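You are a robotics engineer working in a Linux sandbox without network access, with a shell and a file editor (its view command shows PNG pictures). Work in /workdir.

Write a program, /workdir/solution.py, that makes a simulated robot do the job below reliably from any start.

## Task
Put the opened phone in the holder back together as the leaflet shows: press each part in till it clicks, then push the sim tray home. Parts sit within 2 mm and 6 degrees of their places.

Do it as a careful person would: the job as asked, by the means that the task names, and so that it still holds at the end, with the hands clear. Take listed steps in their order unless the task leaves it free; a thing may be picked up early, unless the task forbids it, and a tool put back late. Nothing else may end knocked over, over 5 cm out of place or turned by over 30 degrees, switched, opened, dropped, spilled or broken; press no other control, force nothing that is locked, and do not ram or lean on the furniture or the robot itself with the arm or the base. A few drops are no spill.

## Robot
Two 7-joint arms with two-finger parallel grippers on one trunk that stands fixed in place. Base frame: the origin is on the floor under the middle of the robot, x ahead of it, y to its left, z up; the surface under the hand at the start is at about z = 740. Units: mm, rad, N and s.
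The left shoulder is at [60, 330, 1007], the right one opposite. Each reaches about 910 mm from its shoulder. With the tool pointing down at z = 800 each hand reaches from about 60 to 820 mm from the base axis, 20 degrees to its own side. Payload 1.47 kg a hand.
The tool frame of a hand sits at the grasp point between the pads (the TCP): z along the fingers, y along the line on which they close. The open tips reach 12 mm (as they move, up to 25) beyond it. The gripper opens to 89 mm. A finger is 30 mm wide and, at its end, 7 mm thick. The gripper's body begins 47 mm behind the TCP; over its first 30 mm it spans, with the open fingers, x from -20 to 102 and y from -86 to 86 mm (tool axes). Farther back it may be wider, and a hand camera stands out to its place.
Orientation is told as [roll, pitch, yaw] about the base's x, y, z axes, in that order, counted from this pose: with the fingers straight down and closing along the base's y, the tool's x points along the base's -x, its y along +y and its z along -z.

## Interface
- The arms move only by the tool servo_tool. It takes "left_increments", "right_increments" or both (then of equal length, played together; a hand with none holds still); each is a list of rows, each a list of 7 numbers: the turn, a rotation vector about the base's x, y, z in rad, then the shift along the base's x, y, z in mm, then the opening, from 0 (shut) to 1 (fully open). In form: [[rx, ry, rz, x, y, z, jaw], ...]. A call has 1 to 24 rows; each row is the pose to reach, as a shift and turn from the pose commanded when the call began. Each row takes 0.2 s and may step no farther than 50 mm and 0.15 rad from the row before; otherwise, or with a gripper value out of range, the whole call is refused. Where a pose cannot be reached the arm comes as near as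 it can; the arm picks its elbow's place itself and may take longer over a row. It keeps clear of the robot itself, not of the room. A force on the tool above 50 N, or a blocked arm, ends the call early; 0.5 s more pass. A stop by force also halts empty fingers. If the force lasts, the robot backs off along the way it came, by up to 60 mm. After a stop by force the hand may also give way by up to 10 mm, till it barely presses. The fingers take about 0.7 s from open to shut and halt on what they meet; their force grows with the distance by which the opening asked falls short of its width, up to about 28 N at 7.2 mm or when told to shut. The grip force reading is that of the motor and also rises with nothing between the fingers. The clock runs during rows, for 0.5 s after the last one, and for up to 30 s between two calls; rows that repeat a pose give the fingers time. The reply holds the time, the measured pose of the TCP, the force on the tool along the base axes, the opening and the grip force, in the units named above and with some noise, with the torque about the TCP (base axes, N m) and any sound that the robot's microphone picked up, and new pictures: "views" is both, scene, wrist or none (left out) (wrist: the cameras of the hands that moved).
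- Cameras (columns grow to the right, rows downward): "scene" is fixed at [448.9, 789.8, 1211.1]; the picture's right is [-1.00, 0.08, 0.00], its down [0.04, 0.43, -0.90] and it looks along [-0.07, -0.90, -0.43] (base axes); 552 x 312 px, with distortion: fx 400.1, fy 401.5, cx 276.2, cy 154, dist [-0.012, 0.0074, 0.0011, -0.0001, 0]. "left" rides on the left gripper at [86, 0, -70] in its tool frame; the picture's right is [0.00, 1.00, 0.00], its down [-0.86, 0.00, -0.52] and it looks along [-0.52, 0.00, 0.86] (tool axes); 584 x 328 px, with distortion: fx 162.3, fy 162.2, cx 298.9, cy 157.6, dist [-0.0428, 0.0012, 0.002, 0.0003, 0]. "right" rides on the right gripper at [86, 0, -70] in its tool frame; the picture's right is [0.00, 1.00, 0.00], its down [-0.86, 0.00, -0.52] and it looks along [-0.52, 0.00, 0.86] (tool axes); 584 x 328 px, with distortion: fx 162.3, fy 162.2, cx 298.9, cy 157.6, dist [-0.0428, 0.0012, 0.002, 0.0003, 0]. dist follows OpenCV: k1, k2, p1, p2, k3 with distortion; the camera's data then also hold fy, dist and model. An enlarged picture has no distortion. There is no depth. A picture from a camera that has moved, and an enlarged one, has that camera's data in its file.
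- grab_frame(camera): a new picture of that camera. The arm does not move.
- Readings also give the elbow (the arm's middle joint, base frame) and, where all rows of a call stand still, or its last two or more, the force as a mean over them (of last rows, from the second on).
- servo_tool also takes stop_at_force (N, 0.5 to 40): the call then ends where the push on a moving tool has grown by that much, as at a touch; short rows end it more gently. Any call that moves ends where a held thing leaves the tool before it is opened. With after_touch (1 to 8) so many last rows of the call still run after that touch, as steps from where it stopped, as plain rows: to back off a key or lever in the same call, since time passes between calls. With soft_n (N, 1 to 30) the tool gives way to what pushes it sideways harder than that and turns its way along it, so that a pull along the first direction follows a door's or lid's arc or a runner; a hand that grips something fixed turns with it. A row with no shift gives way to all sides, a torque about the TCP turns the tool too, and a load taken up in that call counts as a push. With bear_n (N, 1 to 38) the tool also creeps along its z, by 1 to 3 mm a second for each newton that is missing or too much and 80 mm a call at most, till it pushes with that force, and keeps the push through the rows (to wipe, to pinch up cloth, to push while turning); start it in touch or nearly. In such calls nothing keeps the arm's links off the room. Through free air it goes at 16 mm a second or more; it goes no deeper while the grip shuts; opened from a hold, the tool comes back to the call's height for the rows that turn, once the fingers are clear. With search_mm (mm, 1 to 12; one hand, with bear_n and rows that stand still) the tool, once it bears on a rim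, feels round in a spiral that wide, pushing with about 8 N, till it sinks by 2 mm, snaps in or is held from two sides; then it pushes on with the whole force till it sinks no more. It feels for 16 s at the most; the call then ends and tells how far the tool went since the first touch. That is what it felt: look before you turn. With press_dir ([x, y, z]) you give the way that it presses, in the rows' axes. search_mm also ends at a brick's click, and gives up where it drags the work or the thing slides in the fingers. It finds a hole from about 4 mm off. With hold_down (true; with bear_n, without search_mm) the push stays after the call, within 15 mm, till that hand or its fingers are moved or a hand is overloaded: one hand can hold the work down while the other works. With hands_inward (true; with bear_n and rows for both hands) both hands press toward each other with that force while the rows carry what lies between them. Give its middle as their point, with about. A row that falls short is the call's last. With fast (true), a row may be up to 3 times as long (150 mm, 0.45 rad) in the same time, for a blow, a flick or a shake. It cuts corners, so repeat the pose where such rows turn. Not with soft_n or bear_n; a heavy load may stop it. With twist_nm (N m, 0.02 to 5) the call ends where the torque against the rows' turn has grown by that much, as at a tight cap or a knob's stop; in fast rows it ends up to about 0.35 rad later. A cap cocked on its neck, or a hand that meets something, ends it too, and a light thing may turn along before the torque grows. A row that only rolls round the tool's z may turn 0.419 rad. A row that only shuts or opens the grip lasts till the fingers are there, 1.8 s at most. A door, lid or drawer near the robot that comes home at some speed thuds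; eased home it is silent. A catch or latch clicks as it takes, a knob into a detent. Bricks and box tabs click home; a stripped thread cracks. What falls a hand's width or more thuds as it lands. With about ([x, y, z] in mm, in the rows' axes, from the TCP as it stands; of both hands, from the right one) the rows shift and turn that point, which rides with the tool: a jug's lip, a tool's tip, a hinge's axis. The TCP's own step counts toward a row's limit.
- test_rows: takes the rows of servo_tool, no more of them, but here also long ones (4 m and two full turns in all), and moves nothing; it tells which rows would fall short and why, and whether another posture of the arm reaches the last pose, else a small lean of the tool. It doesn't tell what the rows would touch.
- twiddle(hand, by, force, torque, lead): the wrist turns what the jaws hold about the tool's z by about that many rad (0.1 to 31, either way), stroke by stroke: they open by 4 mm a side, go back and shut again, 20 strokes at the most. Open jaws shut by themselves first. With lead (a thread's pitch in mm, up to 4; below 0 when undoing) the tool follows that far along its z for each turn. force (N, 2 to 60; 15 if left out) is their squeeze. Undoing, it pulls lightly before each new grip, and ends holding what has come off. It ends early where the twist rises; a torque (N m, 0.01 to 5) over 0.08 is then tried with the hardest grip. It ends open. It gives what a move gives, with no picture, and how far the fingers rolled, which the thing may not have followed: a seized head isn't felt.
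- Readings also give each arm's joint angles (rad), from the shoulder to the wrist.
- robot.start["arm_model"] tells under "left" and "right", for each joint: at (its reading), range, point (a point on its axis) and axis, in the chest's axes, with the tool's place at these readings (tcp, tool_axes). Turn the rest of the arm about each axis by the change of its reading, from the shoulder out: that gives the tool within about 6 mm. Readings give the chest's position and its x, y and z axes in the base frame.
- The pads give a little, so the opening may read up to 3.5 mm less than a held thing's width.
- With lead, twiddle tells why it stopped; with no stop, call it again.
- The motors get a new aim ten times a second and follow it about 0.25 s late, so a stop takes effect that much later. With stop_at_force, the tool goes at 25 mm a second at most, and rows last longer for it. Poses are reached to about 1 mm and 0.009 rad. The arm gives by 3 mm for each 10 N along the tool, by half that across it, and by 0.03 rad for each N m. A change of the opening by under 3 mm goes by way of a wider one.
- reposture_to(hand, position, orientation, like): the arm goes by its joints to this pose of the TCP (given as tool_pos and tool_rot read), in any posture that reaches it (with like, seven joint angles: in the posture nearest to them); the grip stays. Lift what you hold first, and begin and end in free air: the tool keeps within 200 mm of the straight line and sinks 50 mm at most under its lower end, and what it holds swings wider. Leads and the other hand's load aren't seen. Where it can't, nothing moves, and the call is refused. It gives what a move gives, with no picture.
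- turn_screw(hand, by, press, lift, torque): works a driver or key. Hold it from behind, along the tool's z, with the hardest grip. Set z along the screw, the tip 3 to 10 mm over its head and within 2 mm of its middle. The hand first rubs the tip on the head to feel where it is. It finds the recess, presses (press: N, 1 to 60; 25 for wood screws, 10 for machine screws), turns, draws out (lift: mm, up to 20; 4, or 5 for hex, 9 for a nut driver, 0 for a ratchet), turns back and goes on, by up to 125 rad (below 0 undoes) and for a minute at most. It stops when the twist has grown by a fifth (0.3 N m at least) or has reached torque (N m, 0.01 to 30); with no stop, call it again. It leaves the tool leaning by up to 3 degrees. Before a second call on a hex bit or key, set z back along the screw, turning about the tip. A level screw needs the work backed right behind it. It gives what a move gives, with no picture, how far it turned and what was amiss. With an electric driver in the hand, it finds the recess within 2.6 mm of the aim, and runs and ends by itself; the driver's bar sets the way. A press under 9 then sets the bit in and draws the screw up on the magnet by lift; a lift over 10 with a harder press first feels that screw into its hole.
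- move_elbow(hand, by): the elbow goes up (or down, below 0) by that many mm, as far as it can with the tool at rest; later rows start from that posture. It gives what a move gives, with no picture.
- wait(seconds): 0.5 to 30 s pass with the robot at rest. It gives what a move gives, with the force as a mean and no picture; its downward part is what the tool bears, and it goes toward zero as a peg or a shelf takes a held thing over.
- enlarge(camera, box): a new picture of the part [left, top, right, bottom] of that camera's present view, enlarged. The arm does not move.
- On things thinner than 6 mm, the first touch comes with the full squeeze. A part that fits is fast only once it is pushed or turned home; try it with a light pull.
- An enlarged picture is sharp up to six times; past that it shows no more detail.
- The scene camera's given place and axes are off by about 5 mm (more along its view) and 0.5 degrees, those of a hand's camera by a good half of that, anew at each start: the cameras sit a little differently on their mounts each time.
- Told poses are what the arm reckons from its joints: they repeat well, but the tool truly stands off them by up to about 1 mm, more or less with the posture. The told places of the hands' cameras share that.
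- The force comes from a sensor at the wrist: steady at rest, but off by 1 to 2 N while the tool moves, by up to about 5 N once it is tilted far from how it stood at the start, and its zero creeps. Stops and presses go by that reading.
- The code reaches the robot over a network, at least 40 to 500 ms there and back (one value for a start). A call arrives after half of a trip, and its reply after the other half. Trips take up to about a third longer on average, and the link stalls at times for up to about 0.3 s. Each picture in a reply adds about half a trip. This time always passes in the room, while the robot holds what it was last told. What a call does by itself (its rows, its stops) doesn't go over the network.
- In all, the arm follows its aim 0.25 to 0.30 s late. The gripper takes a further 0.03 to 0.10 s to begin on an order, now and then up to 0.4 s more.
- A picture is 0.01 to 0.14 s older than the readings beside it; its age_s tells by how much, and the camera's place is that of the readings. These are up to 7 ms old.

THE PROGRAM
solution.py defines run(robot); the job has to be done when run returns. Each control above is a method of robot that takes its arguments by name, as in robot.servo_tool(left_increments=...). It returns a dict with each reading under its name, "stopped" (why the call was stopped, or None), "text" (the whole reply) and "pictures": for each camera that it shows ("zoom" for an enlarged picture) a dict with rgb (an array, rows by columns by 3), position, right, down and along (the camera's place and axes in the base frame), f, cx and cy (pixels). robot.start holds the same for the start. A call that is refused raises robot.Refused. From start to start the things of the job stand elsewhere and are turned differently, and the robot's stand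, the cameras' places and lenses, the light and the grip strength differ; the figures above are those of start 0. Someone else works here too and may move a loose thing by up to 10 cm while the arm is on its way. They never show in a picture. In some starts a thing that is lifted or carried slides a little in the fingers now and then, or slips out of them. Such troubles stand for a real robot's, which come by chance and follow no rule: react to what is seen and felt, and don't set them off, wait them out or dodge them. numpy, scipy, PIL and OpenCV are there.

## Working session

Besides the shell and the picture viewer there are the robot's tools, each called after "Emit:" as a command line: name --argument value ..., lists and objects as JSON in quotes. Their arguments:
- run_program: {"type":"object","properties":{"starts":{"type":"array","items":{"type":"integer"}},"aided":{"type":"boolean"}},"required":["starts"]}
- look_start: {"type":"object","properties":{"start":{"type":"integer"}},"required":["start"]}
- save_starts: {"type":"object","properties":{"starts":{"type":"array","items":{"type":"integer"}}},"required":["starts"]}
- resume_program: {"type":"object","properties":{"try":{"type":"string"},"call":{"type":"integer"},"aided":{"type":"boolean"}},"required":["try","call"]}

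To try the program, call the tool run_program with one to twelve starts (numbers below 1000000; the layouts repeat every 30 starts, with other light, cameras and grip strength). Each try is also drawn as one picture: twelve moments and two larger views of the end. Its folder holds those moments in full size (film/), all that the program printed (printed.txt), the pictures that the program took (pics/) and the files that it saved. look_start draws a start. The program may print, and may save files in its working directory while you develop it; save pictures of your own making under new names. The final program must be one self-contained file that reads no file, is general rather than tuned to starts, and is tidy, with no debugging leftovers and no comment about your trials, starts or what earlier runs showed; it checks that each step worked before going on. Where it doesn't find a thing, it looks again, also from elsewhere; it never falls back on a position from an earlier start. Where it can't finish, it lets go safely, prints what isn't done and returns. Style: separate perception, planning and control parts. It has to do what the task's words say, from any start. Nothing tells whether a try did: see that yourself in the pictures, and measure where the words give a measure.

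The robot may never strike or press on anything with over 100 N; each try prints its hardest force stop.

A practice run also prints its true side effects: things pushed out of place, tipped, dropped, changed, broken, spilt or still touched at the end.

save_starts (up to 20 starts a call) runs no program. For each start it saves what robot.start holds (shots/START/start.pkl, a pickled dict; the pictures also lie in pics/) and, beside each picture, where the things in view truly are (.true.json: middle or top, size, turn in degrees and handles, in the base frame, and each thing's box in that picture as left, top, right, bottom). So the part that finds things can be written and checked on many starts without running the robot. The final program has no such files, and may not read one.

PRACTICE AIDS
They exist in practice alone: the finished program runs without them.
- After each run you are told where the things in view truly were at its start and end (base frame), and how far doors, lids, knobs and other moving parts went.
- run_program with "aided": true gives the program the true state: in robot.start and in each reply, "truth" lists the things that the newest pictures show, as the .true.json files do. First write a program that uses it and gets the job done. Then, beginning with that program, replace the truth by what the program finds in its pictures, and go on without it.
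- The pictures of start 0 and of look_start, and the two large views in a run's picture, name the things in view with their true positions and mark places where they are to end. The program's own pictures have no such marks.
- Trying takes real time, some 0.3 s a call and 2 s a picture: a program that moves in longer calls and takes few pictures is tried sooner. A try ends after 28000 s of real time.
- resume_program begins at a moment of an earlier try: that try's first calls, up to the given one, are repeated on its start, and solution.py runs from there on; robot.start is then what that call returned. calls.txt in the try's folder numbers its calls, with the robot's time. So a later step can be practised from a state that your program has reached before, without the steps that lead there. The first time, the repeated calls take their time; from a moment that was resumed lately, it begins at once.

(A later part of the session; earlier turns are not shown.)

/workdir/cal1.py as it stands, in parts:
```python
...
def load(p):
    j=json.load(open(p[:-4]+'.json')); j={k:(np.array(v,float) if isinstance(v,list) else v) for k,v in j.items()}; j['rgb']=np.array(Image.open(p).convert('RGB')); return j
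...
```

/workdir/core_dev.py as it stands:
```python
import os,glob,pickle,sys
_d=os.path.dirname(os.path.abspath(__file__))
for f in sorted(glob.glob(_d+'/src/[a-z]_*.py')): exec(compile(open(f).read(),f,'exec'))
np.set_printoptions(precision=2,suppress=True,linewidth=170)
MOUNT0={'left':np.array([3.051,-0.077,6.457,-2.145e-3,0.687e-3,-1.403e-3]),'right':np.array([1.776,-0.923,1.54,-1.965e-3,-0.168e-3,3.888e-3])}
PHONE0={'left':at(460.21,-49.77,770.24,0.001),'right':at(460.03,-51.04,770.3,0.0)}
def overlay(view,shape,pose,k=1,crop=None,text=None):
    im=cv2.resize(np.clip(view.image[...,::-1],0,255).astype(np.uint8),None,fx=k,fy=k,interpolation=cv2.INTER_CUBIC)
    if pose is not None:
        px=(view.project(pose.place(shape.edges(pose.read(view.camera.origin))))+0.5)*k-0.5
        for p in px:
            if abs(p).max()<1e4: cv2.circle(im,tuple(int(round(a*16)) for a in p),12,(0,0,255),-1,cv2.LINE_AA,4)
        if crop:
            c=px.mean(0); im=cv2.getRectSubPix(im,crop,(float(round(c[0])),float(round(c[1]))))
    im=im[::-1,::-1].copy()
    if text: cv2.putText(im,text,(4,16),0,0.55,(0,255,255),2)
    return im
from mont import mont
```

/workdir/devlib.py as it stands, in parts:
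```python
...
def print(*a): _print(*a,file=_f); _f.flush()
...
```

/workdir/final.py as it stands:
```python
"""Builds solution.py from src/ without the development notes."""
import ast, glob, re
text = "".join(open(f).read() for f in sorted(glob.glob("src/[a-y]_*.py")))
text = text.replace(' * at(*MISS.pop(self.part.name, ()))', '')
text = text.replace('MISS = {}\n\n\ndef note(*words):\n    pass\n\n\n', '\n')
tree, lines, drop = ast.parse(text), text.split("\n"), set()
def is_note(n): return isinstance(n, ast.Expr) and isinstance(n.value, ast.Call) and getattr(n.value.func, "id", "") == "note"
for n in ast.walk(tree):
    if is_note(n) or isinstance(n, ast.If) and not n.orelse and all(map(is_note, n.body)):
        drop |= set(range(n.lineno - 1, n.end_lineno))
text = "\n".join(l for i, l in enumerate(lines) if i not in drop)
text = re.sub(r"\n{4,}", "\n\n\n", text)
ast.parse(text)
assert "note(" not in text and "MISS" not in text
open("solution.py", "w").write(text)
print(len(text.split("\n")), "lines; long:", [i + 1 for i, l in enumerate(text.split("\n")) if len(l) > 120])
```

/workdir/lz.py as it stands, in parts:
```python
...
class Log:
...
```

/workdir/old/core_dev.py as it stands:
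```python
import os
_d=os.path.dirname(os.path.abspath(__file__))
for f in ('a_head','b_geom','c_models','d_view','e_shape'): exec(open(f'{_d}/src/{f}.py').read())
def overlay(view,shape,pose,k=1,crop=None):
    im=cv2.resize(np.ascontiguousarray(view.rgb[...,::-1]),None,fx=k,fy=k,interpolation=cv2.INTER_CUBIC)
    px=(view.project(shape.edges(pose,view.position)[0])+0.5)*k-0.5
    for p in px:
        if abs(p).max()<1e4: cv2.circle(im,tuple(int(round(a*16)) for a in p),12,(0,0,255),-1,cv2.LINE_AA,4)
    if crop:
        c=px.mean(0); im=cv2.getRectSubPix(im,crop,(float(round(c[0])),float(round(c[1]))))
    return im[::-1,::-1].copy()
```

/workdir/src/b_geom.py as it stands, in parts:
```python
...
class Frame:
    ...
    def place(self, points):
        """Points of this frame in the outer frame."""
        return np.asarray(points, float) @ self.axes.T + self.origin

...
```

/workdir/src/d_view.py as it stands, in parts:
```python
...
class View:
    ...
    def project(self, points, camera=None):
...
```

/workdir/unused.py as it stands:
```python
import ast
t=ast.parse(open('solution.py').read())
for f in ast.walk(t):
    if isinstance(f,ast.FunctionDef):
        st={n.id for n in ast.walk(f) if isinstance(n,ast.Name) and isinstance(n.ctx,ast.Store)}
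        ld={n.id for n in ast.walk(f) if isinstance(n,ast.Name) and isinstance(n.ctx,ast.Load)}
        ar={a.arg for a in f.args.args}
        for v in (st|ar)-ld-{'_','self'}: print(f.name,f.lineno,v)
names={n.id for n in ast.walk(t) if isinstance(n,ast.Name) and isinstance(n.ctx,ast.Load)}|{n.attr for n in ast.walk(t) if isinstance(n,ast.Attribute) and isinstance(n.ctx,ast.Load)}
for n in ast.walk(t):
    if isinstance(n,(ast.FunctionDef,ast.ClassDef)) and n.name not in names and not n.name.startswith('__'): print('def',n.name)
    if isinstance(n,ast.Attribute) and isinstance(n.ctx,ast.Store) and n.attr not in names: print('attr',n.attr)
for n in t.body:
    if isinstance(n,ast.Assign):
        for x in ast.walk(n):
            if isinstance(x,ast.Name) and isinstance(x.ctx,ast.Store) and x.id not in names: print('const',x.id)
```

Emit:
run_program --starts '[629,630,631,632,633,634,635,636,637,638,639,640]' --aided true

```text
start 629: the program ran to its end; ended at 208 s after 119 calls; force stops 0; side effects: none; picture: runs/067_start629/film.png
truly, at the start (base frame, mm): loaded sim tray middle [506.0, -242.0, 755.0], turned -81.0 degrees; green main board middle [589.0, 268.0, 755.0], turned -63.0 degrees; large silver camera middle [621.0, 205.0, 757.0], turned -63.0 degrees; small gold camera middle [646.0, 156.0, 756.0], turned -63.0 degrees; black earpiece middle [593.0, 129.0, 756.0], turned -63.0 degrees; blue charging board middle [482.0, 213.0, 756.0], turned -63.0 degrees; grey loudspeaker middle [514.0, 151.0, 756.0], turned -63.0 degrees; silver phone battery middle [651.0, -223.0, 756.0], turned -81.0 degrees; orange ribbon link middle [545.0, 223.0, 754.0], turned 27.0 degrees; black board shield middle [564.0, -237.0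, 755.0], turned -81.0 degrees; teal back cover middle [613.0, -351.0, 759.0], turned -81.0 degrees; opened teal phone middle [610.0, -50.0, 772.0], turned -90.0 degrees; blue large parts mat middle [604.0, -299.0, 750.0], turned -81.0 degrees; blue small parts mat middle [561.0, 191.0, 747.0], turned -63.0 degrees
truly, at the end (base frame, mm): loaded sim tray middle [506.0, -242.0, 755.0], turned -81.0 degrees; green main board middle [589.0, 268.0, 755.0], turned -63.0 degrees; large silver camera middle [621.0, 205.0, 757.0], turned -63.0 degrees; small gold camera middle [646.0, 156.0, 756.0], turned -63.0 degrees; black earpiece middle [593.0, 129.0, 756.0], turned -63.0 degrees; round vibration motor middle [545.0, -22.0, 772.0], turned -89.0 degrees; blue charging board middle [482.0, 213.0, 756.0], turned -63.0 degrees; grey loudspeaker middle [514.0, 151.0, 756.0], turned -63.0 degrees; silver phone battery middle [651.0, -223.0, 756.0], turned -81.0 degrees; orange ribbon link middle [545.0, 223.0, 754.0], turned 27.0 degrees; black board shield middle [564.0, -237.0, 755.0], turned -81.0 degrees; teal back cover middle [613.0, -351.0, 759.0], turned -81.0 degrees; blue large parts mat middle [604.0, -299.0, 750.0], turned -81.0 degrees; blue small parts mat middle [561.0, 191.0, 747.0], turned -63.0 degrees; opened teal phone middle [610.0, -50.0, 772.0], turned -90.0 degrees
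FAILED []
real 121 s

start 630: the program ran to its end; ended at 205 s after 109 calls; force stops 0; side effects: none; picture: runs/067_start630/film.png
truly, at the start (base frame, mm): loaded sim tray middle [342.0, -291.0, 755.0], turned -69.0 degrees; green main board middle [481.0, 265.0, 755.0], turned -80.0 degrees; large silver camera middle [493.0, 196.0, 757.0], turned -80.0 degrees; small gold camera middle [503.0, 142.0, 756.0], turned -80.0 degrees; black earpiece middle [444.0, 131.0, 756.0], turned -80.0 degrees; blue charging board middle [363.0, 244.0, 756.0], turned -80.0 degrees; grey loudspeaker middle [375.0, 175.0, 756.0], turned -80.0 degrees; silver phone battery middle [480.0, -243.0, 756.0], turned -69.0 degrees; orange ribbon link middle [425.0, 235.0, 754.0], turned 10.0 degrees; black board shield middle [398.0, -274.0, 755.0], turned -69.0 degrees; teal back cover middle [468.0, -376.0, 759.0], turned -69.0 degrees; opened teal phone middle [460.0, -50.0, 772.0], turned -90.0 degrees; blue small parts mat middle [431.0, 200.0, 747.0], turned -80.0 degrees; blue large parts mat middle [450.0, -327.0, 750.0], turned -69.0 degrees
truly, at the end (base frame, mm): loaded sim tray middle [342.0, -291.0, 755.0], turned -69.0 degrees; green main board middle [481.0, 265.0, 755.0], turned -80.0 degrees; large silver camera middle [493.0, 196.0, 757.0], turned -80.0 degrees; small gold camera middle [503.0, 142.0, 756.0], turned -80.0 degrees; black earpiece middle [444.0, 131.0, 756.0], turned -80.0 degrees; round vibration motor middle [395.0, -22.0, 772.0], turned 58.0 degrees; blue charging board middle [363.0, 244.0, 756.0], turned -80.0 degrees; grey loudspeaker middle [375.0, 175.0, 756.0], turned -80.0 degrees; silver phone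 battery middle [480.0, -243.0, 756.0], turned -69.0 degrees; orange ribbon link middle [425.0, 235.0, 754.0], turned 10.0 degrees; black board shield middle [398.0, -274.0, 755.0], turned -69.0 degrees; teal back cover middle [468.0, -376.0, 759.0], turned -69.0 degrees; blue large parts mat middle [450.0, -327.0, 750.0], turned -69.0 degrees; blue small parts mat middle [431.0, 200.0, 747.0], turned -80.0 degrees; opened teal phone middle [460.0, -50.0, 772.0], turned -90.0 degrees
FAILED []
real 120 s

start 631: the program ran to its end; ended at 202 s after 98 calls; force stops 0; side effects: none; picture: runs/067_start631/film.png
truly, at the start (base frame, mm): loaded sim tray middle [466.0, -288.0, 755.0], turned -70.0 degrees; green main board middle [587.0, 188.0, 755.0], turned -86.0 degrees; large silver camera middle [592.0, 118.0, 757.0], turned -86.0 degrees; blue charging board middle [468.0, 180.0, 756.0], turned -86.0 degrees; grey loudspeaker middle [472.0, 110.0, 756.0], turned -86.0 degrees; silver phone battery middle [605.0, -242.0, 756.0], turned -70.0 degrees; orange ribbon link middle [529.0, 164.0, 754.0], turned 4.0 degrees; black board shield middle [522.0, -272.0, 755.0], turned -70.0 degrees; teal back cover middle [591.0, -374.0, 759.0], turned -70.0 degrees; blue small parts mat middle [531.0, 129.0, 747.0], turned -86.0 degrees; opened teal phone middle [610.0, -100.0, 772.0], turned -90.0 degrees; blue large parts mat middle [574.0, -326.0, 750.0], turned -70.0 degrees
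truly, at the end (base frame, mm): loaded sim tray middle [466.0, -288.0, 755.0], turned -70.0 degrees; green main board middle [587.0, 188.0, 755.0], turned -86.0 degrees; large silver camera middle [592.0, 118.0, 757.0], turned -86.0 degrees; black earpiece middle [536.0, 59.0, 756.0], turned -86.0 degrees; round vibration motor middle [545.0, -72.0, 772.0], turned 51.0 degrees; blue charging board middle [468.0, 180.0, 756.0], turned -86.0 degrees; grey loudspeaker middle [472.0, 110.0, 756.0], turned -86.0 degrees; silver phone battery middle [605.0, -242.0, 756.0], turned -70.0 degrees; orange ribbon link middle [529.0, 164.0, 754.0], turned 4.0 degrees; black board shield middle [522.0, -272.0, 755.0], turned -70.0 degrees; teal back cover middle [591.0, -374.0, 759.0], turned -70.0 degrees; blue large parts mat middle [574.0, -326.0, 750.0], turned -70.0 degrees; blue small parts mat middle [531.0, 129.0, 747.0], turned -86.0 degrees; opened teal phone middle [610.0, -100.0, 772.0], turned -90.0 degrees
FAILED []
real 114 s

start 632: the program ran to its end; ended at 371 s after 201 calls; force stops 0; side effects: none; picture: runs/067_start632/film.png
truly, at the start (base frame, mm): loaded sim tray middle [445.0, -224.0, 755.0], turned -82.0 degrees; green main board middle [601.0, 227.0, 755.0], turned -85.0 degrees; large silver camera middle [607.0, 158.0, 757.0], turned -85.0 degrees; small gold camera middle [611.0, 103.0, 756.0], turned -85.0 degrees; black earpiece middle [552.0, 98.0, 756.0], turned -85.0 degrees; blue charging board middle [481.0, 218.0, 756.0], turned -85.0 degrees; grey loudspeaker middle [487.0, 148.0, 756.0], turned -85.0 degrees; silver phone battery middle [590.0, -209.0, 756.0], turned -82.0 degrees; orange ribbon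 link middle [543.0, 203.0, 754.0], turned 5.0 degrees; black board shield middle [503.0, -221.0, 755.0], turned -82.0 degrees; teal back cover middle [549.0, -336.0, 759.0], turned -82.0 degrees; opened teal phone middle [610.0, -50.0, 772.0], turned -90.0 degrees; blue small parts mat middle [546.0, 168.0, 747.0], turned -85.0 degrees; blue large parts mat middle [542.0, -284.0, 750.0], turned -82.0 degrees
truly, at the end (base frame, mm): loaded sim tray middle [445.0, -224.0, 755.0], turned -82.0 degrees; green main board middle [601.0, 227.0, 755.0], turned -85.0 degrees; large silver camera middle [607.0, 158.0, 757.0], turned -85.0 degrees; small gold camera middle [611.0, 103.0, 756.0], turned -85.0 degrees; black earpiece middle [551.0, 100.0, 756.0], turned -85.0 degrees; round vibration motor middle [544.0, -22.0, 772.0], turned -134.0 degrees; grey loudspeaker middle [488.0, 148.0, 756.0], turned -86.0 degrees; silver phone battery middle [590.0, -209.0, 756.0], turned -82.0 degrees; orange ribbon link middle [543.0, 203.0, 754.0], turned 5.0 degrees; black board shield middle [503.0, -221.0, 755.0], turned -82.0 degrees; teal back cover middle [549.0, -336.0, 759.0], turned -82.0 degrees; blue large parts mat middle [542.0, -284.0, 750.0], turned -82.0 degrees; blue small parts mat middle [546.0, 168.0, 747.0], turned -85.0 degrees; opened teal phone middle [610.0, -50.0, 772.0], turned -90.0 degrees
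FAILED []
real 215 s

start 633: the program ran to its end; ended at 182 s after 98 calls; force stops 0; side effects: none; picture: runs/067_start633/film.png
truly, at the start (base frame, mm): loaded sim tray middle [363.0, -233.0, 755.0], turned -77.0 degrees; green main board middle [629.0, 203.0, 755.0], turned -106.0 degrees; large silver camera middle [610.0, 136.0, 757.0], turned -106.0 degrees; small gold camera middle [594.0, 83.0, 756.0], turned -106.0 degrees; black earpiece middle [536.0, 100.0, 756.0], turned -106.0 degrees; blue charging board middle [514.0, 237.0, 756.0], turned -106.0 degrees; grey loudspeaker middle [495.0, 170.0, 756.0], turned -106.0 degrees; silver phone battery middle [506.0, -204.0, 756.0], turned -77.0 degrees; orange ribbon link middle [566.0, 201.0, 754.0], turned -16.0 degrees; black board shield middle [421.0, -224.0, 755.0], turned -77.0 degrees; teal back cover middle [477.0, -334.0, 759.0], turned -77.0 degrees; opened teal phone middle [510.0, -50.0, 772.0], turned -90.0 degrees; blue large parts mat middle [465.0, -283.0, 750.0], turned -77.0 degrees; blue small parts mat middle [556.0, 167.0, 747.0], turned -106.0 degrees; phone leaflet middle [850.0, -115.0, 873.0], turned -93.0 degrees
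truly, at the end (base frame, mm): loaded sim tray middle [363.0, -233.0, 755.0], turned -77.0 degrees; green main board middle [629.0, 203.0, 755.0], turned -106.0 degrees; small gold camera middle [594.0, 83.0, 756.0], turned -106.0 degrees; black earpiece middle [536.0, 100.0, 756.0], turned -106.0 degrees; round vibration motor middle [445.0, -22.0, 772.0], turned 51.0 degrees; blue charging board middle [514.0, 237.0, 756.0], turned -106.0 degrees; grey loudspeaker middle [495.0, 170.0, 756.0], turned -106.0 degrees; silver phone battery middle [506.0, -204.0, 756.0], turned -77.0 degrees; orange ribbon link middle [566.0, 201.0, 754.0], turned -16.0 degrees; black board shield middle [421.0, -224.0, 755.0], turned -77.0 degrees; teal back cover middle [477.0, -334.0, 759.0], turned -77.0 degrees; blue large parts mat middle [465.0, -283.0, 750.0], turned -77.0 degrees; blue small parts mat middle [556.0, 167.0, 747.0], turned -106.0 degrees; opened teal phone middle [510.0, -50.0, 772.0], turned -90.0 degrees
FAILED []
real 98 s

start 634: the program ran to its end; ended at 333 s after 155 calls; force stops 0; side effects: none; picture: runs/067_start634/film.png
truly, at the start (base frame, mm): loaded sim tray middle [528.0, -232.0, 755.0], turned -89.0 degrees; green main board middle [684.0, 164.0, 755.0], turned -89.0 degrees; large silver camera middle [684.0, 94.0, 757.0], turned -89.0 degrees; small gold camera middle [685.0, 39.0, 756.0], turned -89.0 degrees; blue charging board middle [564.0, 163.0, 756.0], turned -89.0 degrees; grey loudspeaker middle [564.0, 93.0, 756.0], turned -89.0 degrees; silver phone battery middle [674.0, -234.0, 756.0], turned -89.0 degrees; orange ribbon link middle [624.0, 144.0, 754.0], turned 1.0 degrees; black board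 shield middle [586.0, -235.0, 755.0], turned -89.0 degrees; teal back cover middle [618.0, -355.0, 759.0], turned -89.0 degrees; opened teal phone middle [560.0, -100.0, 772.0], turned -90.0 degrees; blue small parts mat middle [624.0, 109.0, 747.0], turned -89.0 degrees; blue large parts mat middle [617.0, -303.0, 750.0], turned -89.0 degrees
truly, at the end (base frame, mm): loaded sim tray middle [528.0, -232.0, 755.0], turned -89.0 degrees; green main board middle [684.0, 164.0, 755.0], turned -89.0 degrees; large silver camera middle [684.0, 94.0, 757.0], turned -89.0 degrees; small gold camera middle [685.0, 39.0, 756.0], turned -89.0 degrees; black earpiece middle [624.0, 38.0, 756.0], turned -90.0 degrees; round vibration motor middle [495.0, -72.0, 772.0], turned 171.0 degrees; blue charging board middle [564.0, 163.0, 756.0], turned -89.0 degrees; grey loudspeaker middle [564.0, 93.0, 756.0], turned -89.0 degrees; silver phone battery middle [674.0, -234.0, 756.0], turned -89.0 degrees; orange ribbon link middle [624.0, 144.0, 754.0], turned 1.0 degrees; black board shield middle [586.0, -235.0, 755.0], turned -89.0 degrees; teal back cover middle [618.0, -355.0, 759.0], turned -89.0 degrees; blue large parts mat middle [617.0, -303.0, 750.0], turned -89.0 degrees; opened teal phone middle [560.0, -100.0, 772.0], turned -90.0 degrees; blue small parts mat middle [624.0, 109.0, 747.0], turned -89.0 degrees; phone leaflet middle [886.0, -173.0, 873.0], turned -86.0 degrees
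FAILED []
real 177 s

start 635: the program ran to its end; ended at 167 s after 100 calls; force stops 0; side effects: none; picture: runs/067_start635/film.png
truly, at the start (base frame, mm): loaded sim tray middle [499.0, -191.0, 755.0], turned -111.0 degrees; green main board middle [683.0, 204.0, 755.0], turned -120.0 degrees; large silver camera middle [649.0, 143.0, 757.0], turned -120.0 degrees; small gold camera middle [621.0, 95.0, 756.0], turned -120.0 degrees; black earpiece middle [569.0, 125.0, 756.0], turned -120.0 degrees; round vibration motor middle [517.0, 155.0, 756.0], turned -120.0 degrees; blue charging board middle [579.0, 263.0, 756.0], turned -120.0 degrees; grey loudspeaker middle [545.0, 203.0, 756.0], turned -120.0 degrees; silver phone battery middle [634.0, -246.0, 756.0], turned -111.0 degrees; orange ribbon link middle [621.0, 216.0, 754.0], turned -30.0 degrees; black board shield middle [552.0, -215.0, 755.0], turned -111.0 degrees; teal back cover middle [538.0, -338.0, 759.0], turned -111.0 degrees; opened teal phone middle [510.0, -50.0, 772.0], turned -90.0 degrees; blue large parts mat middle [556.0, -289.0, 750.0], turned -111.0 degrees; blue small parts mat middle [604.0, 186.0, 747.0], turned -120.0 degrees
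truly, at the end (base frame, mm): loaded sim tray middle [499.0, -191.0, 755.0], turned -111.0 degrees; green main board middle [683.0, 204.0, 755.0], turned -120.0 degrees; large silver camera middle [649.0, 143.0, 757.0], turned -120.0 degrees; small gold camera middle [621.0, 95.0, 756.0], turned -120.0 degrees; black earpiece middle [569.0, 125.0, 756.0], turned -120.0 degrees; round vibration motor middle [445.0, -22.0, 772.0], turned 70.0 degrees; blue charging board middle [579.0, 263.0, 756.0], turned -120.0 degrees; grey loudspeaker middle [545.0, 203.0, 756.0], turned -120.0 degrees; silver phone battery middle [634.0, -246.0, 756.0], turned -111.0 degrees; orange ribbon link middle [621.0, 216.0, 754.0], turned -30.0 degrees; black board shield middle [552.0, -215.0, 755.0], turned -111.0 degrees; teal back cover middle [538.0, -338.0, 759.0], turned -111.0 degrees; blue large parts mat middle [556.0, -289.0, 750.0], turned -111.0 degrees; blue small parts mat middle [604.0, 186.0, 747.0], turned -120.0 degrees; opened teal phone middle [510.0, -50.0, 772.0], turned -90.0 degrees
FAILED []
real 101 s

start 636: the program ran to its end; ended at 330 s after 181 calls; force stops 0; side effects: none; picture: runs/067_start636/film.png
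truly, at the start (base frame, mm): loaded sim tray middle [417.0, -297.0, 755.0], turned -58.0 degrees; green main board middle [640.0, 216.0, 755.0], turned -86.0 degrees; large silver camera middle [645.0, 146.0, 757.0], turned -86.0 degrees; small gold camera middle [650.0, 92.0, 756.0], turned -86.0 degrees; black earpiece middle [590.0, 87.0, 756.0], turned -86.0 degrees; blue charging board middle [520.0, 207.0, 756.0], turned -86.0 degrees; grey loudspeaker middle [526.0, 137.0, 756.0], turned -86.0 degrees; silver phone battery middle [543.0, -223.0, 756.0], turned -58.0 degrees; orange ribbon link middle [582.0, 192.0, 754.0], turned 4.0 degrees; black board shield middle [468.0, -270.0, 755.0], turned -58.0 degrees; teal back cover middle [557.0, -356.0, 759.0], turned -58.0 degrees; opened teal phone middle [510.0, -50.0, 772.0], turned -90.0 degrees; blue large parts mat middle [530.0, -312.0, 750.0], turned -58.0 degrees; blue small parts mat middle [584.0, 157.0, 747.0], turned -86.0 degrees
truly, at the end (base frame, mm): loaded sim tray middle [417.0, -297.0, 755.0], turned -58.0 degrees; green main board middle [640.0, 216.0, 755.0], turned -86.0 degrees; small gold camera middle [650.0, 92.0, 756.0], turned -86.0 degrees; round vibration motor middle [445.0, -22.0, 772.0], turned 134.0 degrees; blue charging board middle [520.0, 207.0, 756.0], turned -86.0 degrees; grey loudspeaker middle [526.0, 137.0, 756.0], turned -86.0 degrees; silver phone battery middle [543.0, -223.0, 756.0], turned -58.0 degrees; orange ribbon link middle [582.0, 192.0, 754.0], turned 4.0 degrees; black board shield middle [468.0, -270.0, 755.0], turned -58.0 degrees; teal back cover middle [557.0, -356.0, 759.0], turned -58.0 degrees; blue large parts mat middle [530.0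, -312.0, 750.0], turned -58.0 degrees; blue small parts mat middle [584.0, 157.0, 747.0], turned -86.0 degrees; opened teal phone middle [510.0, -50.0, 772.0], turned -90.0 degrees
FAILED []
real 205 s

start 637: the program ran to its end; ended at 204 s after 104 calls; force stops 0; side effects: none; picture: runs/067_start637/film.png
truly, at the start (base frame, mm): loaded sim tray middle [500.0, -274.0, 755.0], turned -94.0 degrees; green main board middle [638.0, 153.0, 755.0], turned -93.0 degrees; large silver camera middle [635.0, 83.0, 757.0], turned -93.0 degrees; small gold camera middle [632.0, 28.0, 756.0], turned -93.0 degrees; black earpiece middle [572.0, 31.0, 756.0], turned -93.0 degrees; blue charging board middle [519.0, 159.0, 756.0], turned -93.0 degrees; grey loudspeaker middle [515.0, 90.0, 756.0], turned -93.0 degrees; silver phone battery middle [645.0, -289.0, 756.0], turned -94.0 degrees; orange ribbon link middle [577.0, 136.0, 754.0], turned -3.0 degrees; black board shield middle [557.0, -282.0, 755.0], turned -94.0 degrees; teal back cover middle [579.0, -404.0, 759.0], turned -94.0 degrees; opened teal phone middle [610.0, -100.0, 772.0], turned -90.0 degrees; blue small parts mat middle [576.0, 101.0, 747.0], turned -93.0 degrees; blue large parts mat middle [582.0, -352.0, 750.0], turned -94.0 degrees
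truly, at the end (base frame, mm): loaded sim tray middle [500.0, -274.0, 755.0], turned -94.0 degrees; green main board middle [638.0, 153.0, 755.0], turned -93.0 degrees; large silver camera middle [635.0, 83.0, 757.0], turned -93.0 degrees; small gold camera middle [632.0, 28.0, 756.0], turned -93.0 degrees; black earpiece middle [572.0, 31.0, 756.0], turned -93.0 degrees; round vibration motor middle [545.0, -72.0, 772.0], turned 119.0 degrees; blue charging board middle [519.0, 159.0, 756.0], turned -93.0 degrees; grey loudspeaker middle [515.0, 90.0, 756.0], turned -93.0 degrees; silver phone battery middle [645.0, -289.0, 756.0], turned -94.0 degrees; orange ribbon link middle [577.0, 136.0, 754.0], turned -3.0 degrees; black board shield middle [557.0, -282.0, 755.0], turned -94.0 degrees; teal back cover middle [579.0, -404.0, 759.0], turned -94.0 degrees; blue large parts mat middle [582.0, -352.0, 750.0], turned -94.0 degrees; opened teal phone middle [610.0, -100.0, 772.0], turned -90.0 degrees; blue small parts mat middle [576.0, 101.0, 747.0], turned -93.0 degrees
FAILED []
real 117 s

start 638: the program ran to its end; ended at 213 s after 105 calls; force stops 0; side effects: none; picture: runs/067_start638/film.png
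truly, at the start (base frame, mm): loaded sim tray middle [538.0, -231.0, 755.0], turned -99.0 degrees; green main board middle [634.0, 193.0, 755.0], turned -116.0 degrees; large silver camera middle [604.0, 130.0, 757.0], turned -116.0 degrees; small gold camera middle [580.0, 80.0, 756.0], turned -116.0 degrees; blue charging board middle [526.0, 245.0, 756.0], turned -116.0 degrees; grey loudspeaker middle [496.0, 182.0, 756.0], turned -116.0 degrees; silver phone battery middle [681.0, -259.0, 756.0], turned -99.0 degrees; orange ribbon link middle [571.0, 201.0, 754.0], turned -26.0 degrees; black board shield middle [594.0, -245.0, 755.0], turned -99.0 degrees; teal back cover middle [604.0, -368.0, 759.0], turned -99.0 degrees; opened teal phone middle [560.0, -50.0, 772.0], turned -90.0 degrees; blue small parts mat middle [556.0, 170.0, 747.0], turned -116.0 degrees; blue large parts mat middle [613.0, -317.0, 750.0], turned -99.0 degrees
truly, at the end (base frame, mm): loaded sim tray middle [538.0, -231.0, 755.0], turned -99.0 degrees; green main board middle [634.0, 193.0, 755.0], turned -116.0 degrees; large silver camera middle [604.0, 130.0, 757.0], turned -116.0 degrees; small gold camera middle [580.0, 80.0, 756.0], turned -116.0 degrees; black earpiece middle [526.0, 106.0, 756.0], turned -116.0 degrees; round vibration motor middle [495.0, -22.0, 772.0], turned 98.0 degrees; blue charging board middle [526.0, 245.0, 756.0], turned -116.0 degrees; grey loudspeaker middle [496.0, 182.0, 756.0], turned -116.0 degrees; silver phone battery middle [681.0, -259.0, 756.0], turned -99.0 degrees; orange ribbon link middle [571.0, 201.0, 754.0], turned -26.0 degrees; black board shield middle [594.0, -245.0, 755.0], turned -99.0 degrees; teal back cover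 middle [604.0, -368.0, 759.0], turned -99.0 degrees; blue large parts mat middle [613.0, -317.0, 750.0], turned -99.0 degrees; blue small parts mat middle [556.0, 170.0, 747.0], turned -116.0 degrees; opened teal phone middle [560.0, -50.0, 772.0], turned -90.0 degrees
FAILED []
real 123 s

start 639: the program ran to its end; ended at 184 s after 101 calls; force stops 0; side effects: none; picture: runs/067_start639/film.png
truly, at the start (base frame, mm): loaded sim tray middle [496.0, -307.0, 755.0], turned -74.0 degrees; green main board middle [642.0, 189.0, 755.0], turned -63.0 degrees; large silver camera middle [673.0, 127.0, 757.0], turned -63.0 degrees; small gold camera middle [698.0, 78.0, 756.0], turned -63.0 degrees; blue charging board middle [535.0, 135.0, 756.0], turned -63.0 degrees; grey loudspeaker middle [567.0, 72.0, 756.0], turned -63.0 degrees; silver phone battery middle [638.0, -271.0, 756.0], turned -74.0 degrees; orange ribbon link middle [597.0, 144.0, 754.0], turned 27.0 degrees; black board shield middle [553.0, -295.0, 755.0], turned -74.0 degrees; teal back cover middle [614.0, -402.0, 759.0], turned -74.0 degrees; opened teal phone middle [560.0, -150.0, 772.0], turned -90.0 degrees; blue large parts mat middle [600.0, -352.0, 750.0], turned -74.0 degrees; blue small parts mat middle [613.0, 113.0, 747.0], turned -63.0 degrees; phone leaflet middle [881.0, -135.0, 873.0], turned -88.0 degrees
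truly, at the end (base frame, mm): loaded sim tray middle [496.0, -307.0, 755.0], turned -74.0 degrees; green main board middle [642.0, 189.0, 755.0], turned -63.0 degrees; large silver camera middle [673.0, 127.0, 757.0], turned -63.0 degrees; black earpiece middle [645.0, 51.0, 756.0], turned -63.0 degrees; round vibration motor middle [495.0, -122.0, 772.0], turned -95.0 degrees; blue charging board middle [535.0, 135.0, 756.0], turned -63.0 degrees; grey loudspeaker middle [567.0, 72.0, 756.0], turned -63.0 degrees; silver phone battery middle [638.0, -271.0, 756.0], turned -74.0 degrees; orange ribbon link middle [597.0, 144.0, 754.0], turned 27.0 degrees; black board shield middle [553.0, -295.0, 755.0], turned -74.0 degrees; teal back cover middle [614.0, -402.0, 759.0], turned -74.0 degrees; blue large parts mat middle [600.0, -352.0, 750.0], turned -74.0 degrees; opened teal phone middle [560.0, -150.0, 772.0], turned -90.0 degrees; blue small parts mat middle [613.0, 113.0, 747.0], turned -63.0 degrees
FAILED []
real 99 s

start 640: the program ran to its end; ended at 214 s after 109 calls; force stops 0; side effects: none; picture: runs/067_start640/film.png
truly, at the start (base frame, mm): loaded sim tray middle [494.0, -186.0, 755.0], turned -91.0 degrees; green main board middle [565.0, 208.0, 755.0], turned -80.0 degrees; large silver camera middle [577.0, 139.0, 757.0], turned -80.0 degrees; small gold camera middle [587.0, 85.0, 756.0], turned -80.0 degrees; blue charging board middle [447.0, 188.0, 756.0], turned -80.0 degrees; grey loudspeaker middle [459.0, 119.0, 756.0], turned -80.0 degrees; silver phone battery middle [640.0, -192.0, 756.0], turned -91.0 degrees; orange ribbon link middle [510.0, 178.0, 754.0], turned 10.0 degrees; black board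 shield middle [552.0, -191.0, 755.0], turned -91.0 degrees; teal back cover middle [580.0, -311.0, 759.0], turned -91.0 degrees; blue small parts mat middle [516.0, 144.0, 747.0], turned -80.0 degrees; opened teal phone middle [560.0, -50.0, 772.0], turned -90.0 degrees; blue large parts mat middle [581.0, -259.0, 750.0], turned -91.0 degrees
truly, at the end (base frame, mm): loaded sim tray middle [494.0, -186.0, 755.0], turned -91.0 degrees; green main board middle [565.0, 208.0, 755.0], turned -80.0 degrees; large silver camera middle [577.0, 139.0, 757.0], turned -80.0 degrees; small gold camera middle [587.0, 85.0, 756.0], turned -80.0 degrees; black earpiece middle [528.0, 75.0, 756.0], turned -80.0 degrees; round vibration motor middle [495.0, -22.0, 772.0], turned -136.0 degrees; blue charging board middle [447.0, 188.0, 756.0], turned -80.0 degrees; grey loudspeaker middle [459.0, 119.0, 756.0], turned -80.0 degrees; silver phone battery middle [640.0, -192.0, 756.0], turned -91.0 degrees; orange ribbon link middle [510.0, 178.0, 754.0], turned 10.0 degrees; black board shield middle [552.0, -191.0, 755.0], turned -91.0 degrees; teal back cover middle [580.0, -311.0, 759.0], turned -91.0 degrees; blue large parts mat middle [581.0, -259.0, 750.0], turned -91.0 degrees; blue small parts mat middle [516.0, 144.0, 747.0], turned -80.0 degrees; opened teal phone middle [560.0, -50.0, 772.0], turned -90.0 degrees; phone leaflet middle [857.0, -135.0, 873.0], turned -89.0 degrees
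FAILED []
real 108 s
```

```bash
cd /workdir; cat src/c_models.py; python - <<'E'
import json,glob
f=sorted(glob.glob('shots/*/**/*.true.json',recursive=True))[0]
d=json.load(open(f)); 
t=d if isinstance(d,list) else d.get('things',d)
for x in t:
    if 'motor' in json.dumps(x) or 'small gold' in json.dumps(x): print(x)
print(type(d), list(d) if isinstance(d,dict) else '')
E
cat lz.py
```

```text
# ---------------------------------------------------------------------------------------------------------------------
# The phone, the mats and the parts
# ---------------------------------------------------------------------------------------------------------------------

Slab = namedtuple("Slab", "u v length width corner bottom top colour")

SILVER, BLACK, WHITE, COPPER = (185, 176, 170), (50, 50, 53), (240, 235, 238), (200, 128, 98)
TEAL, SLATE, BLUE, GREY = (75, 160, 162), (70, 70, 72), (70, 140, 205), (150, 148, 152)

LOOKS = {
    "main board": [
        (0, 0, 33, 46, 1, 0, 1, (52, 100, 68)), (3.6, 11.5, 21.5, 19.1, 0, 1.1, 2.05, SILVER),
        (5.3, -11, 18.6, 20, 0, 1.1, 2.05, SILVER), (5, -9.5, 10.1, 11.1, 0, 2.15, 2.15, COPPER),
        (-13.4, 14.4, 2.55, 9.3, 0, 1.35, 1.35, SILVER), (-13.4, -12.05, 2.2, 7.35, 0, 1.35, 1.35, SILVER)],
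    "large camera": [
        (0, 0, 14.9, 14.9, 0.3, 0, 3.9, SILVER), (0, 0, 12, 12, 6, 4.2, 4.9, BLACK),
        (0, 0, 4.2, 4.2, 2.1, 5.15, 5.15, SILVER), (0, 0, 3, 3, 1.5, 5.15, 5.15, BLACK)],
    "small camera": [
        (0, 0, 11.9, 11.9, 0.3, 0, 3.6, (195, 150, 75)), (0, 0, 9.6, 9.6, 4.8, 3.85, 4.5, BLACK),
        (0, 0, 3.4, 3.4, 1.7, 4.75, 4.75, SILVER), (0, 0, 2.4, 2.4, 1.2, 4.75, 4.75, BLACK)],
    "earpiece": [(0, 0, 7, 16, 0.3, 0, 3.15, BLACK), (0, 0, 3.8, 12.2, 1.9, 3.5, 3.5, COPPER)],
    "vibration motor": [(0, 0, 10, 10, 5, 0, 3, (150, 140, 140)), (0, 0, 8.1, 8.1, 4.05, 3.6, 3.6, (210, 62, 60))],
    "charging board": [
        (0, 0, 18, 30, 1, 0, 1.1, (62, 82, 128)), (-3, 8, 8.1, 10.1, 0, 1.3, 3.1, SILVER),
        (-5.3, -4.55, 7.3, 8.7, 0.8, 1.7, 3.75, SILVER), (5.5, 0, 3.7, 9.9, 0, 1.2, 3.3, BLACK),
        (5.5, 0, 2.55, 8.4, 0, 3.4, 3.4, SILVER)],
    "loudspeaker": [
        (0, 0, 18, 20, 0.8, 0, 3.95, (62, 63, 68)), (2.4, 0, 9.2, 14.1, 1.5, 4.5, 4.5, SILVER),
        (-6.5, 0, 3.15, 14.15, 0, 4.5, 4.5, WHITE)],
    "battery": [
        (0, 0, 77.6, 57.8, 0.5, 0, 3.5, (185, 180, 180)), (36.4, 0, 4.8, 57.6, 0, 4.2, 4.2, (215, 168, 45)),
        (36, -22.1, 6, 6, 0, 4.3, 4.3, BLACK)],
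    "ribbon": [
        (0, 0, 98.1, 12.1, 0, 0.1, 0.3, (195, 120, 60)), (46.7, 0, 4, 10.1, 0, 0.35, 0.35, SILVER),
        (-46.7, 0, 4, 10.1, 0, 0.35, 0.35, SILVER)],
    "shield": [
        (4, 0, 24, 44, 2, 0.6, 0.9, (66, 66, 70)), (-10.5, 13, 11, 18, 1, 0.6, 0.9, (66, 66, 70)),
        *[(u, v, 2.9, 2.9, 1.45, 1, 1, SILVER) for u in (13, -5) for v in (19.05, -19.6)]],
    "cover": [(0, 0, 158, 75, 9, 0, 3, (55, 160, 165)), (56.7, 25.5, 37.3, 18, 7, 4, 4.8, BLACK)],
    "sim tray": [
        (0, 0, 15, 27.4, 1, 0, 1.35, (85, 158, 158)), (0, 5, 8.9, 12.3, 0.5, 1.35, 1.35, WHITE),
        (0, 5, 7.1, 9, 1.2, 1.35, 1.35, (202, 157, 78))],
    "battery bed": [
        (-13, 0, 66, 48, 0, 0, 0, SLATE), *[(-13, v, 54.1, 8.1, 0, 0.05, 0.05, (190, 205, 230)) for v in (17, -17)]],
    "left mat": [(0, 0, 200, 210, 8, 0, 4, BLUE)],
    "right mat": [(0, 0, 240, 230, 8, 0, 4, BLUE)],
}
LOOKS["phone"] = [(0, 0, 158, 75, 9, 0, 4.5, TEAL), (0, 0, 152, 70, 6, 4.5, 0, GREY), *LOOKS["battery bed"],
                  (47.5, -10.1, 35, 48, 0, 0, 2, SLATE), (47.5, -22, 16.3, 24, 0, 2.05, 2.05, SILVER)]

TABLE = 740.0       # about where the table's top is; the heights that matter are felt
TABLE_FRONT = 300.0  # it begins a little nearer to the robot than that
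PHONE_FLOOR = 30.2  # above the table
PHONE_BACK = -2.2   # the phone's underside, the walls of its pockets and its rim, above its floor
WALL = 1.8
RIM = 5.1
COVER_TOP = 6.8

# What the hands have to keep clear of, in the frame of the phone or of a mat.
HOLDER = [Slab(u, 0, length, width, corner, 0, top, None) for u, length, width, corner, top in (
    (0, 24, 164, 0, -22), (0, 198, 122, 0, -20), (-75, 18, 86, 0, 4), (75, 18, 86, 0, 4), (0, 158, 75, 9, RIM),
    (0, 152, 70, 6, WALL), (-12.5, 77, 57, 0, 0))]
PEDESTAL = 0.8   # its size, as a share of its part's
LEAFLET = 190.0  # how far the hand may go beyond the middle of the phone or of the mat, whichever is farther

# side:     the hand that works the part, and so the mat that it lies on
# rest:     its pedestal, in the mat's frame
# seat:     its place, in the phone's frame
# symmetry: how many turns of it look alike
# grips:    the hand's yaw in its frame, the best first
# hold:     where the middle of the fingers' lower edge is when they grip it
# crown:    the point of its top that is felt and pressed
Part = namedtuple("Part", "name side rest seat symmetry grips hold crown")

PARTS = [  # in the leaflet's order
    Part("main board", "left", at(60, 55, 14.2), at(47.5, -10.1, 2.05), 1, (1, 0), (0, 0, -3), (1, 0, 2.1)),
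    Part("large camera", "left", at(60, -15, 14.2), at(66, 25.5), 4, (0, 1), (0, 0, -1.2), (0, 0, 5.1)),
    Part("small camera", "left", at(60, -70, 14.2), at(46.5, 25.5), 4, (0, 1), (0, 0, -1.5), (0, 0, 4.75)),
    Part("earpiece", "left", at(0, -70, 14.2), at(71.5, -9), 2, (1, 0), (0, 0, -1.8), (-1.2, 0, 3.45)),
    Part("vibration motor", "left", at(-60, -70, 14.2), at(-65.5, 28), 0, (1, 0), (0, 0, -0.6), (0, -1.5, 3.6)),
    Part("charging board", "left", at(-60, 55, 14.2), at(-65.5, 4.5), 1, (1, 0), (0, 0, -3.5), (0, 0, 3.3)),
    Part("loudspeaker", "left", at(-60, -15, 14.2), at(-65.5, -23.2), 1, (1, 0), (0, 0, -1), (0, 0, 4.5)),
    Part("battery", "right", at(58, 68, 14.2), at(-12.5, 0), 1, (0,), (0, 0, -1.8), (0, 0, 4.2)),
    Part("ribbon", "left", at(0, 35, 14.1, QUARTER), at(-13.4, 4.3, 4.2), 2, (0,), (-32, 0, -0.6), (0, 0, 0.3)),
    Part("shield", "right", at(-30, 68, 14.2), at(46.8, -10.1, 4.8), 1, (0,), (4, 0, -3.5), (3, 0, 1)),
    Part("cover", "right", at(0, -52, 17.2), at(0, 0, 3.1), 1, (2,), (0, 0, -3), (0, 0, 3.7)),
    Part("sim tray", "right", at(-88, 72, 14.2), at(47.55, -23.8, 0.05), 1, (-1,), (0, -18, -6), (0, 0, 1.35)),
]
MOTOR, (RIBBON, SHIELD, COVER, TRAY) = PARTS[4], PARTS[-4:]
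SIDE = 37.5                         # half the phone's width
MOUTH = TRAY.seat * at(0, -27.4)    # the tray with its nose at the slot

# Parts with no pocket to guide them, and how far they may be turned when they are pressed.
UNGUIDED = {RIBBON: 0.075, SHIELD: 0.075, COVER: 0.02}
{'name': 'small gold camera', 'centre': [503.0, 142.0, 756.0], 'size': [12.0, 12.0, 5.0], 'yaw': -80.0, 'tilt': 0, 'foot_top_z': [754.0, 759.0]}
<class 'dict'> ['time_s', 'things']
# lazy log access: L=Log('032_start0'); L[i] -> entry with view ; L.show(idx,cols,scale)
from core_dev import *
class Log:
    def __init__(s,run):
        d=sorted(glob.glob(f'runs/{run}') or glob.glob(f'runs/{run}*'))[-1]; s.f=open(d+'/log.pkl','rb'); ix=d+'/log.idx'
        if os.path.exists(ix): s.ix=pickle.load(open(ix,'rb')); return
        s.ix=[]
        while 1:
            p=s.f.tell()
            try: e=pickle.load(s.f)
            except EOFError: break
            s.ix.append((p,e['tag'],e['name']))
        pickle.dump(s.ix,open(ix,'wb'))
    def __getitem__(s,i):
        s.f.seek(s.ix[i][0]); e=pickle.load(s.f); o,a=e['camera']
        e['view']=View(dict(rgb=e['img'],position=o,right=a[:,0],down=a[:,1],along=a[:,2],f=e['focal'][0],fy=e['focal'][1],cx=e['centre'][0],cy=e['centre'][1],dist=e['dist']))
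        for k in ('pose','guess'): e[k]=e[k] and Frame(*e[k])
        return e
    def show(s,idx,cols=3,scale=.6,fit=False):
        ims=[]
        for i in idx:
            e=s[i]; sh=SHAPES.get(e['name']); sh=sh.underside() if e.get('under') else sh
            ims.append(overlay(e['view'],sh,e['pose'] if fit and 'shown' not in e else None,text=f"{i} {e['tag']} {e['name']}"))
        mont(ims,cols,'pics/a.png',scale=scale)
if __name__=='__main__': Log(sys.argv[1]).show([int(a) for a in sys.argv[4:] if a!='f'],int(sys.argv[2]),float(sys.argv[3]),'f' in sys.argv)
```

```bash
cd /workdir && python - <<'E'
from lz import *
ims=[]
for run in ('066_start619','066_start624','067_start631','067_start634'):
    L=Log(run)
    idx=[i for i,(p,t,n) in enumerate(L.ix) if n=='vibration motor' and t in('inspect','in phone')]
    for i in (idx[0],idx[-1]):
        e=L[i]; v=e['view']; c=v.project(e['pose'].place([[0,0,3]]))[0]; r=np.linalg.norm(v.project(e['pose'].place([[0,9,3],[9,0,3]]))-c,axis=1).max()
        im=e['img']; M=np.array([[170/r,0,170-c[0]*170/r],[0,170/r,170-c[1]*170/r]])
        ims.append(cv2.warpAffine(np.ascontiguousarray(im),M,(340,340),flags=cv2.INTER_CUBIC))
g=np.vstack([np.hstack(ims[0::2]),np.hstack(ims[1::2])])
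cv2.imwrite('pics/a.png',g[...,::-1].astype('uint8'))
E
```

```text
(no output)
```

View /workdir/pics/a.png

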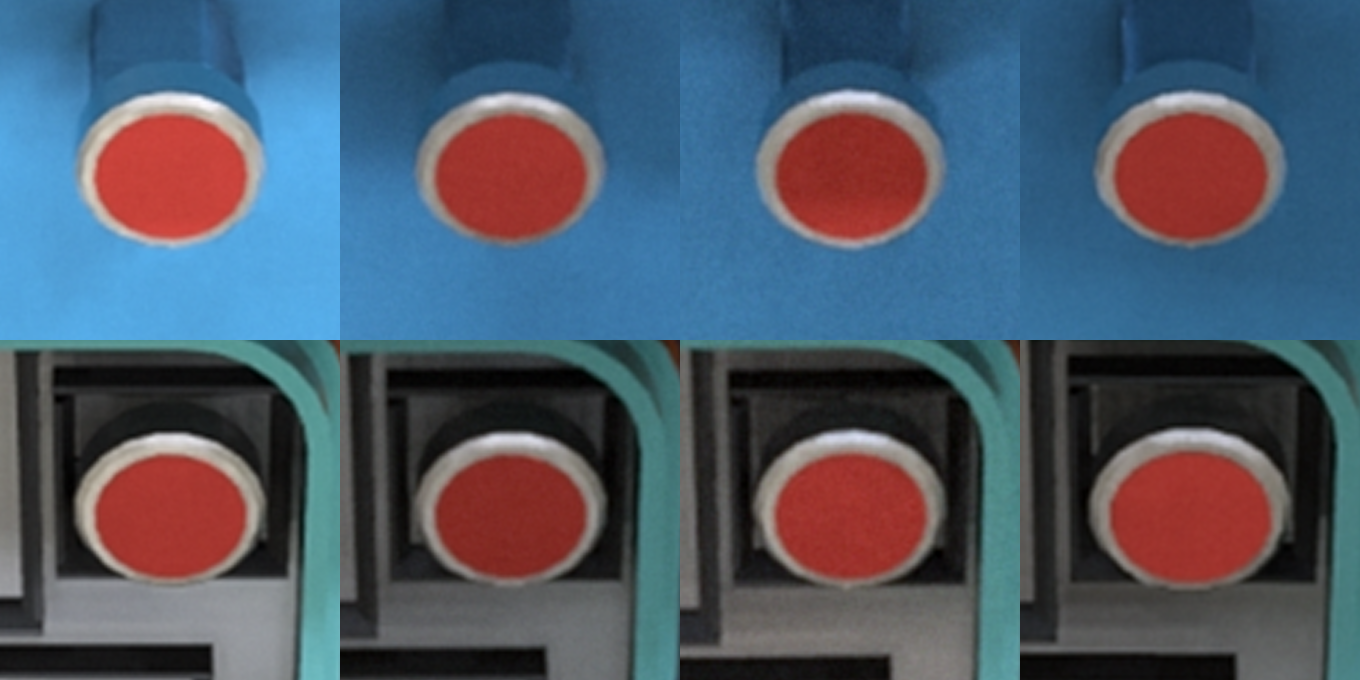

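```bash
cd /workdir && python final.py && python unused.py; cp solution.py old/final_068.py; rm -rf old/src_068; cp -r src old/src_068
```

```text
1931 lines; long: []
```

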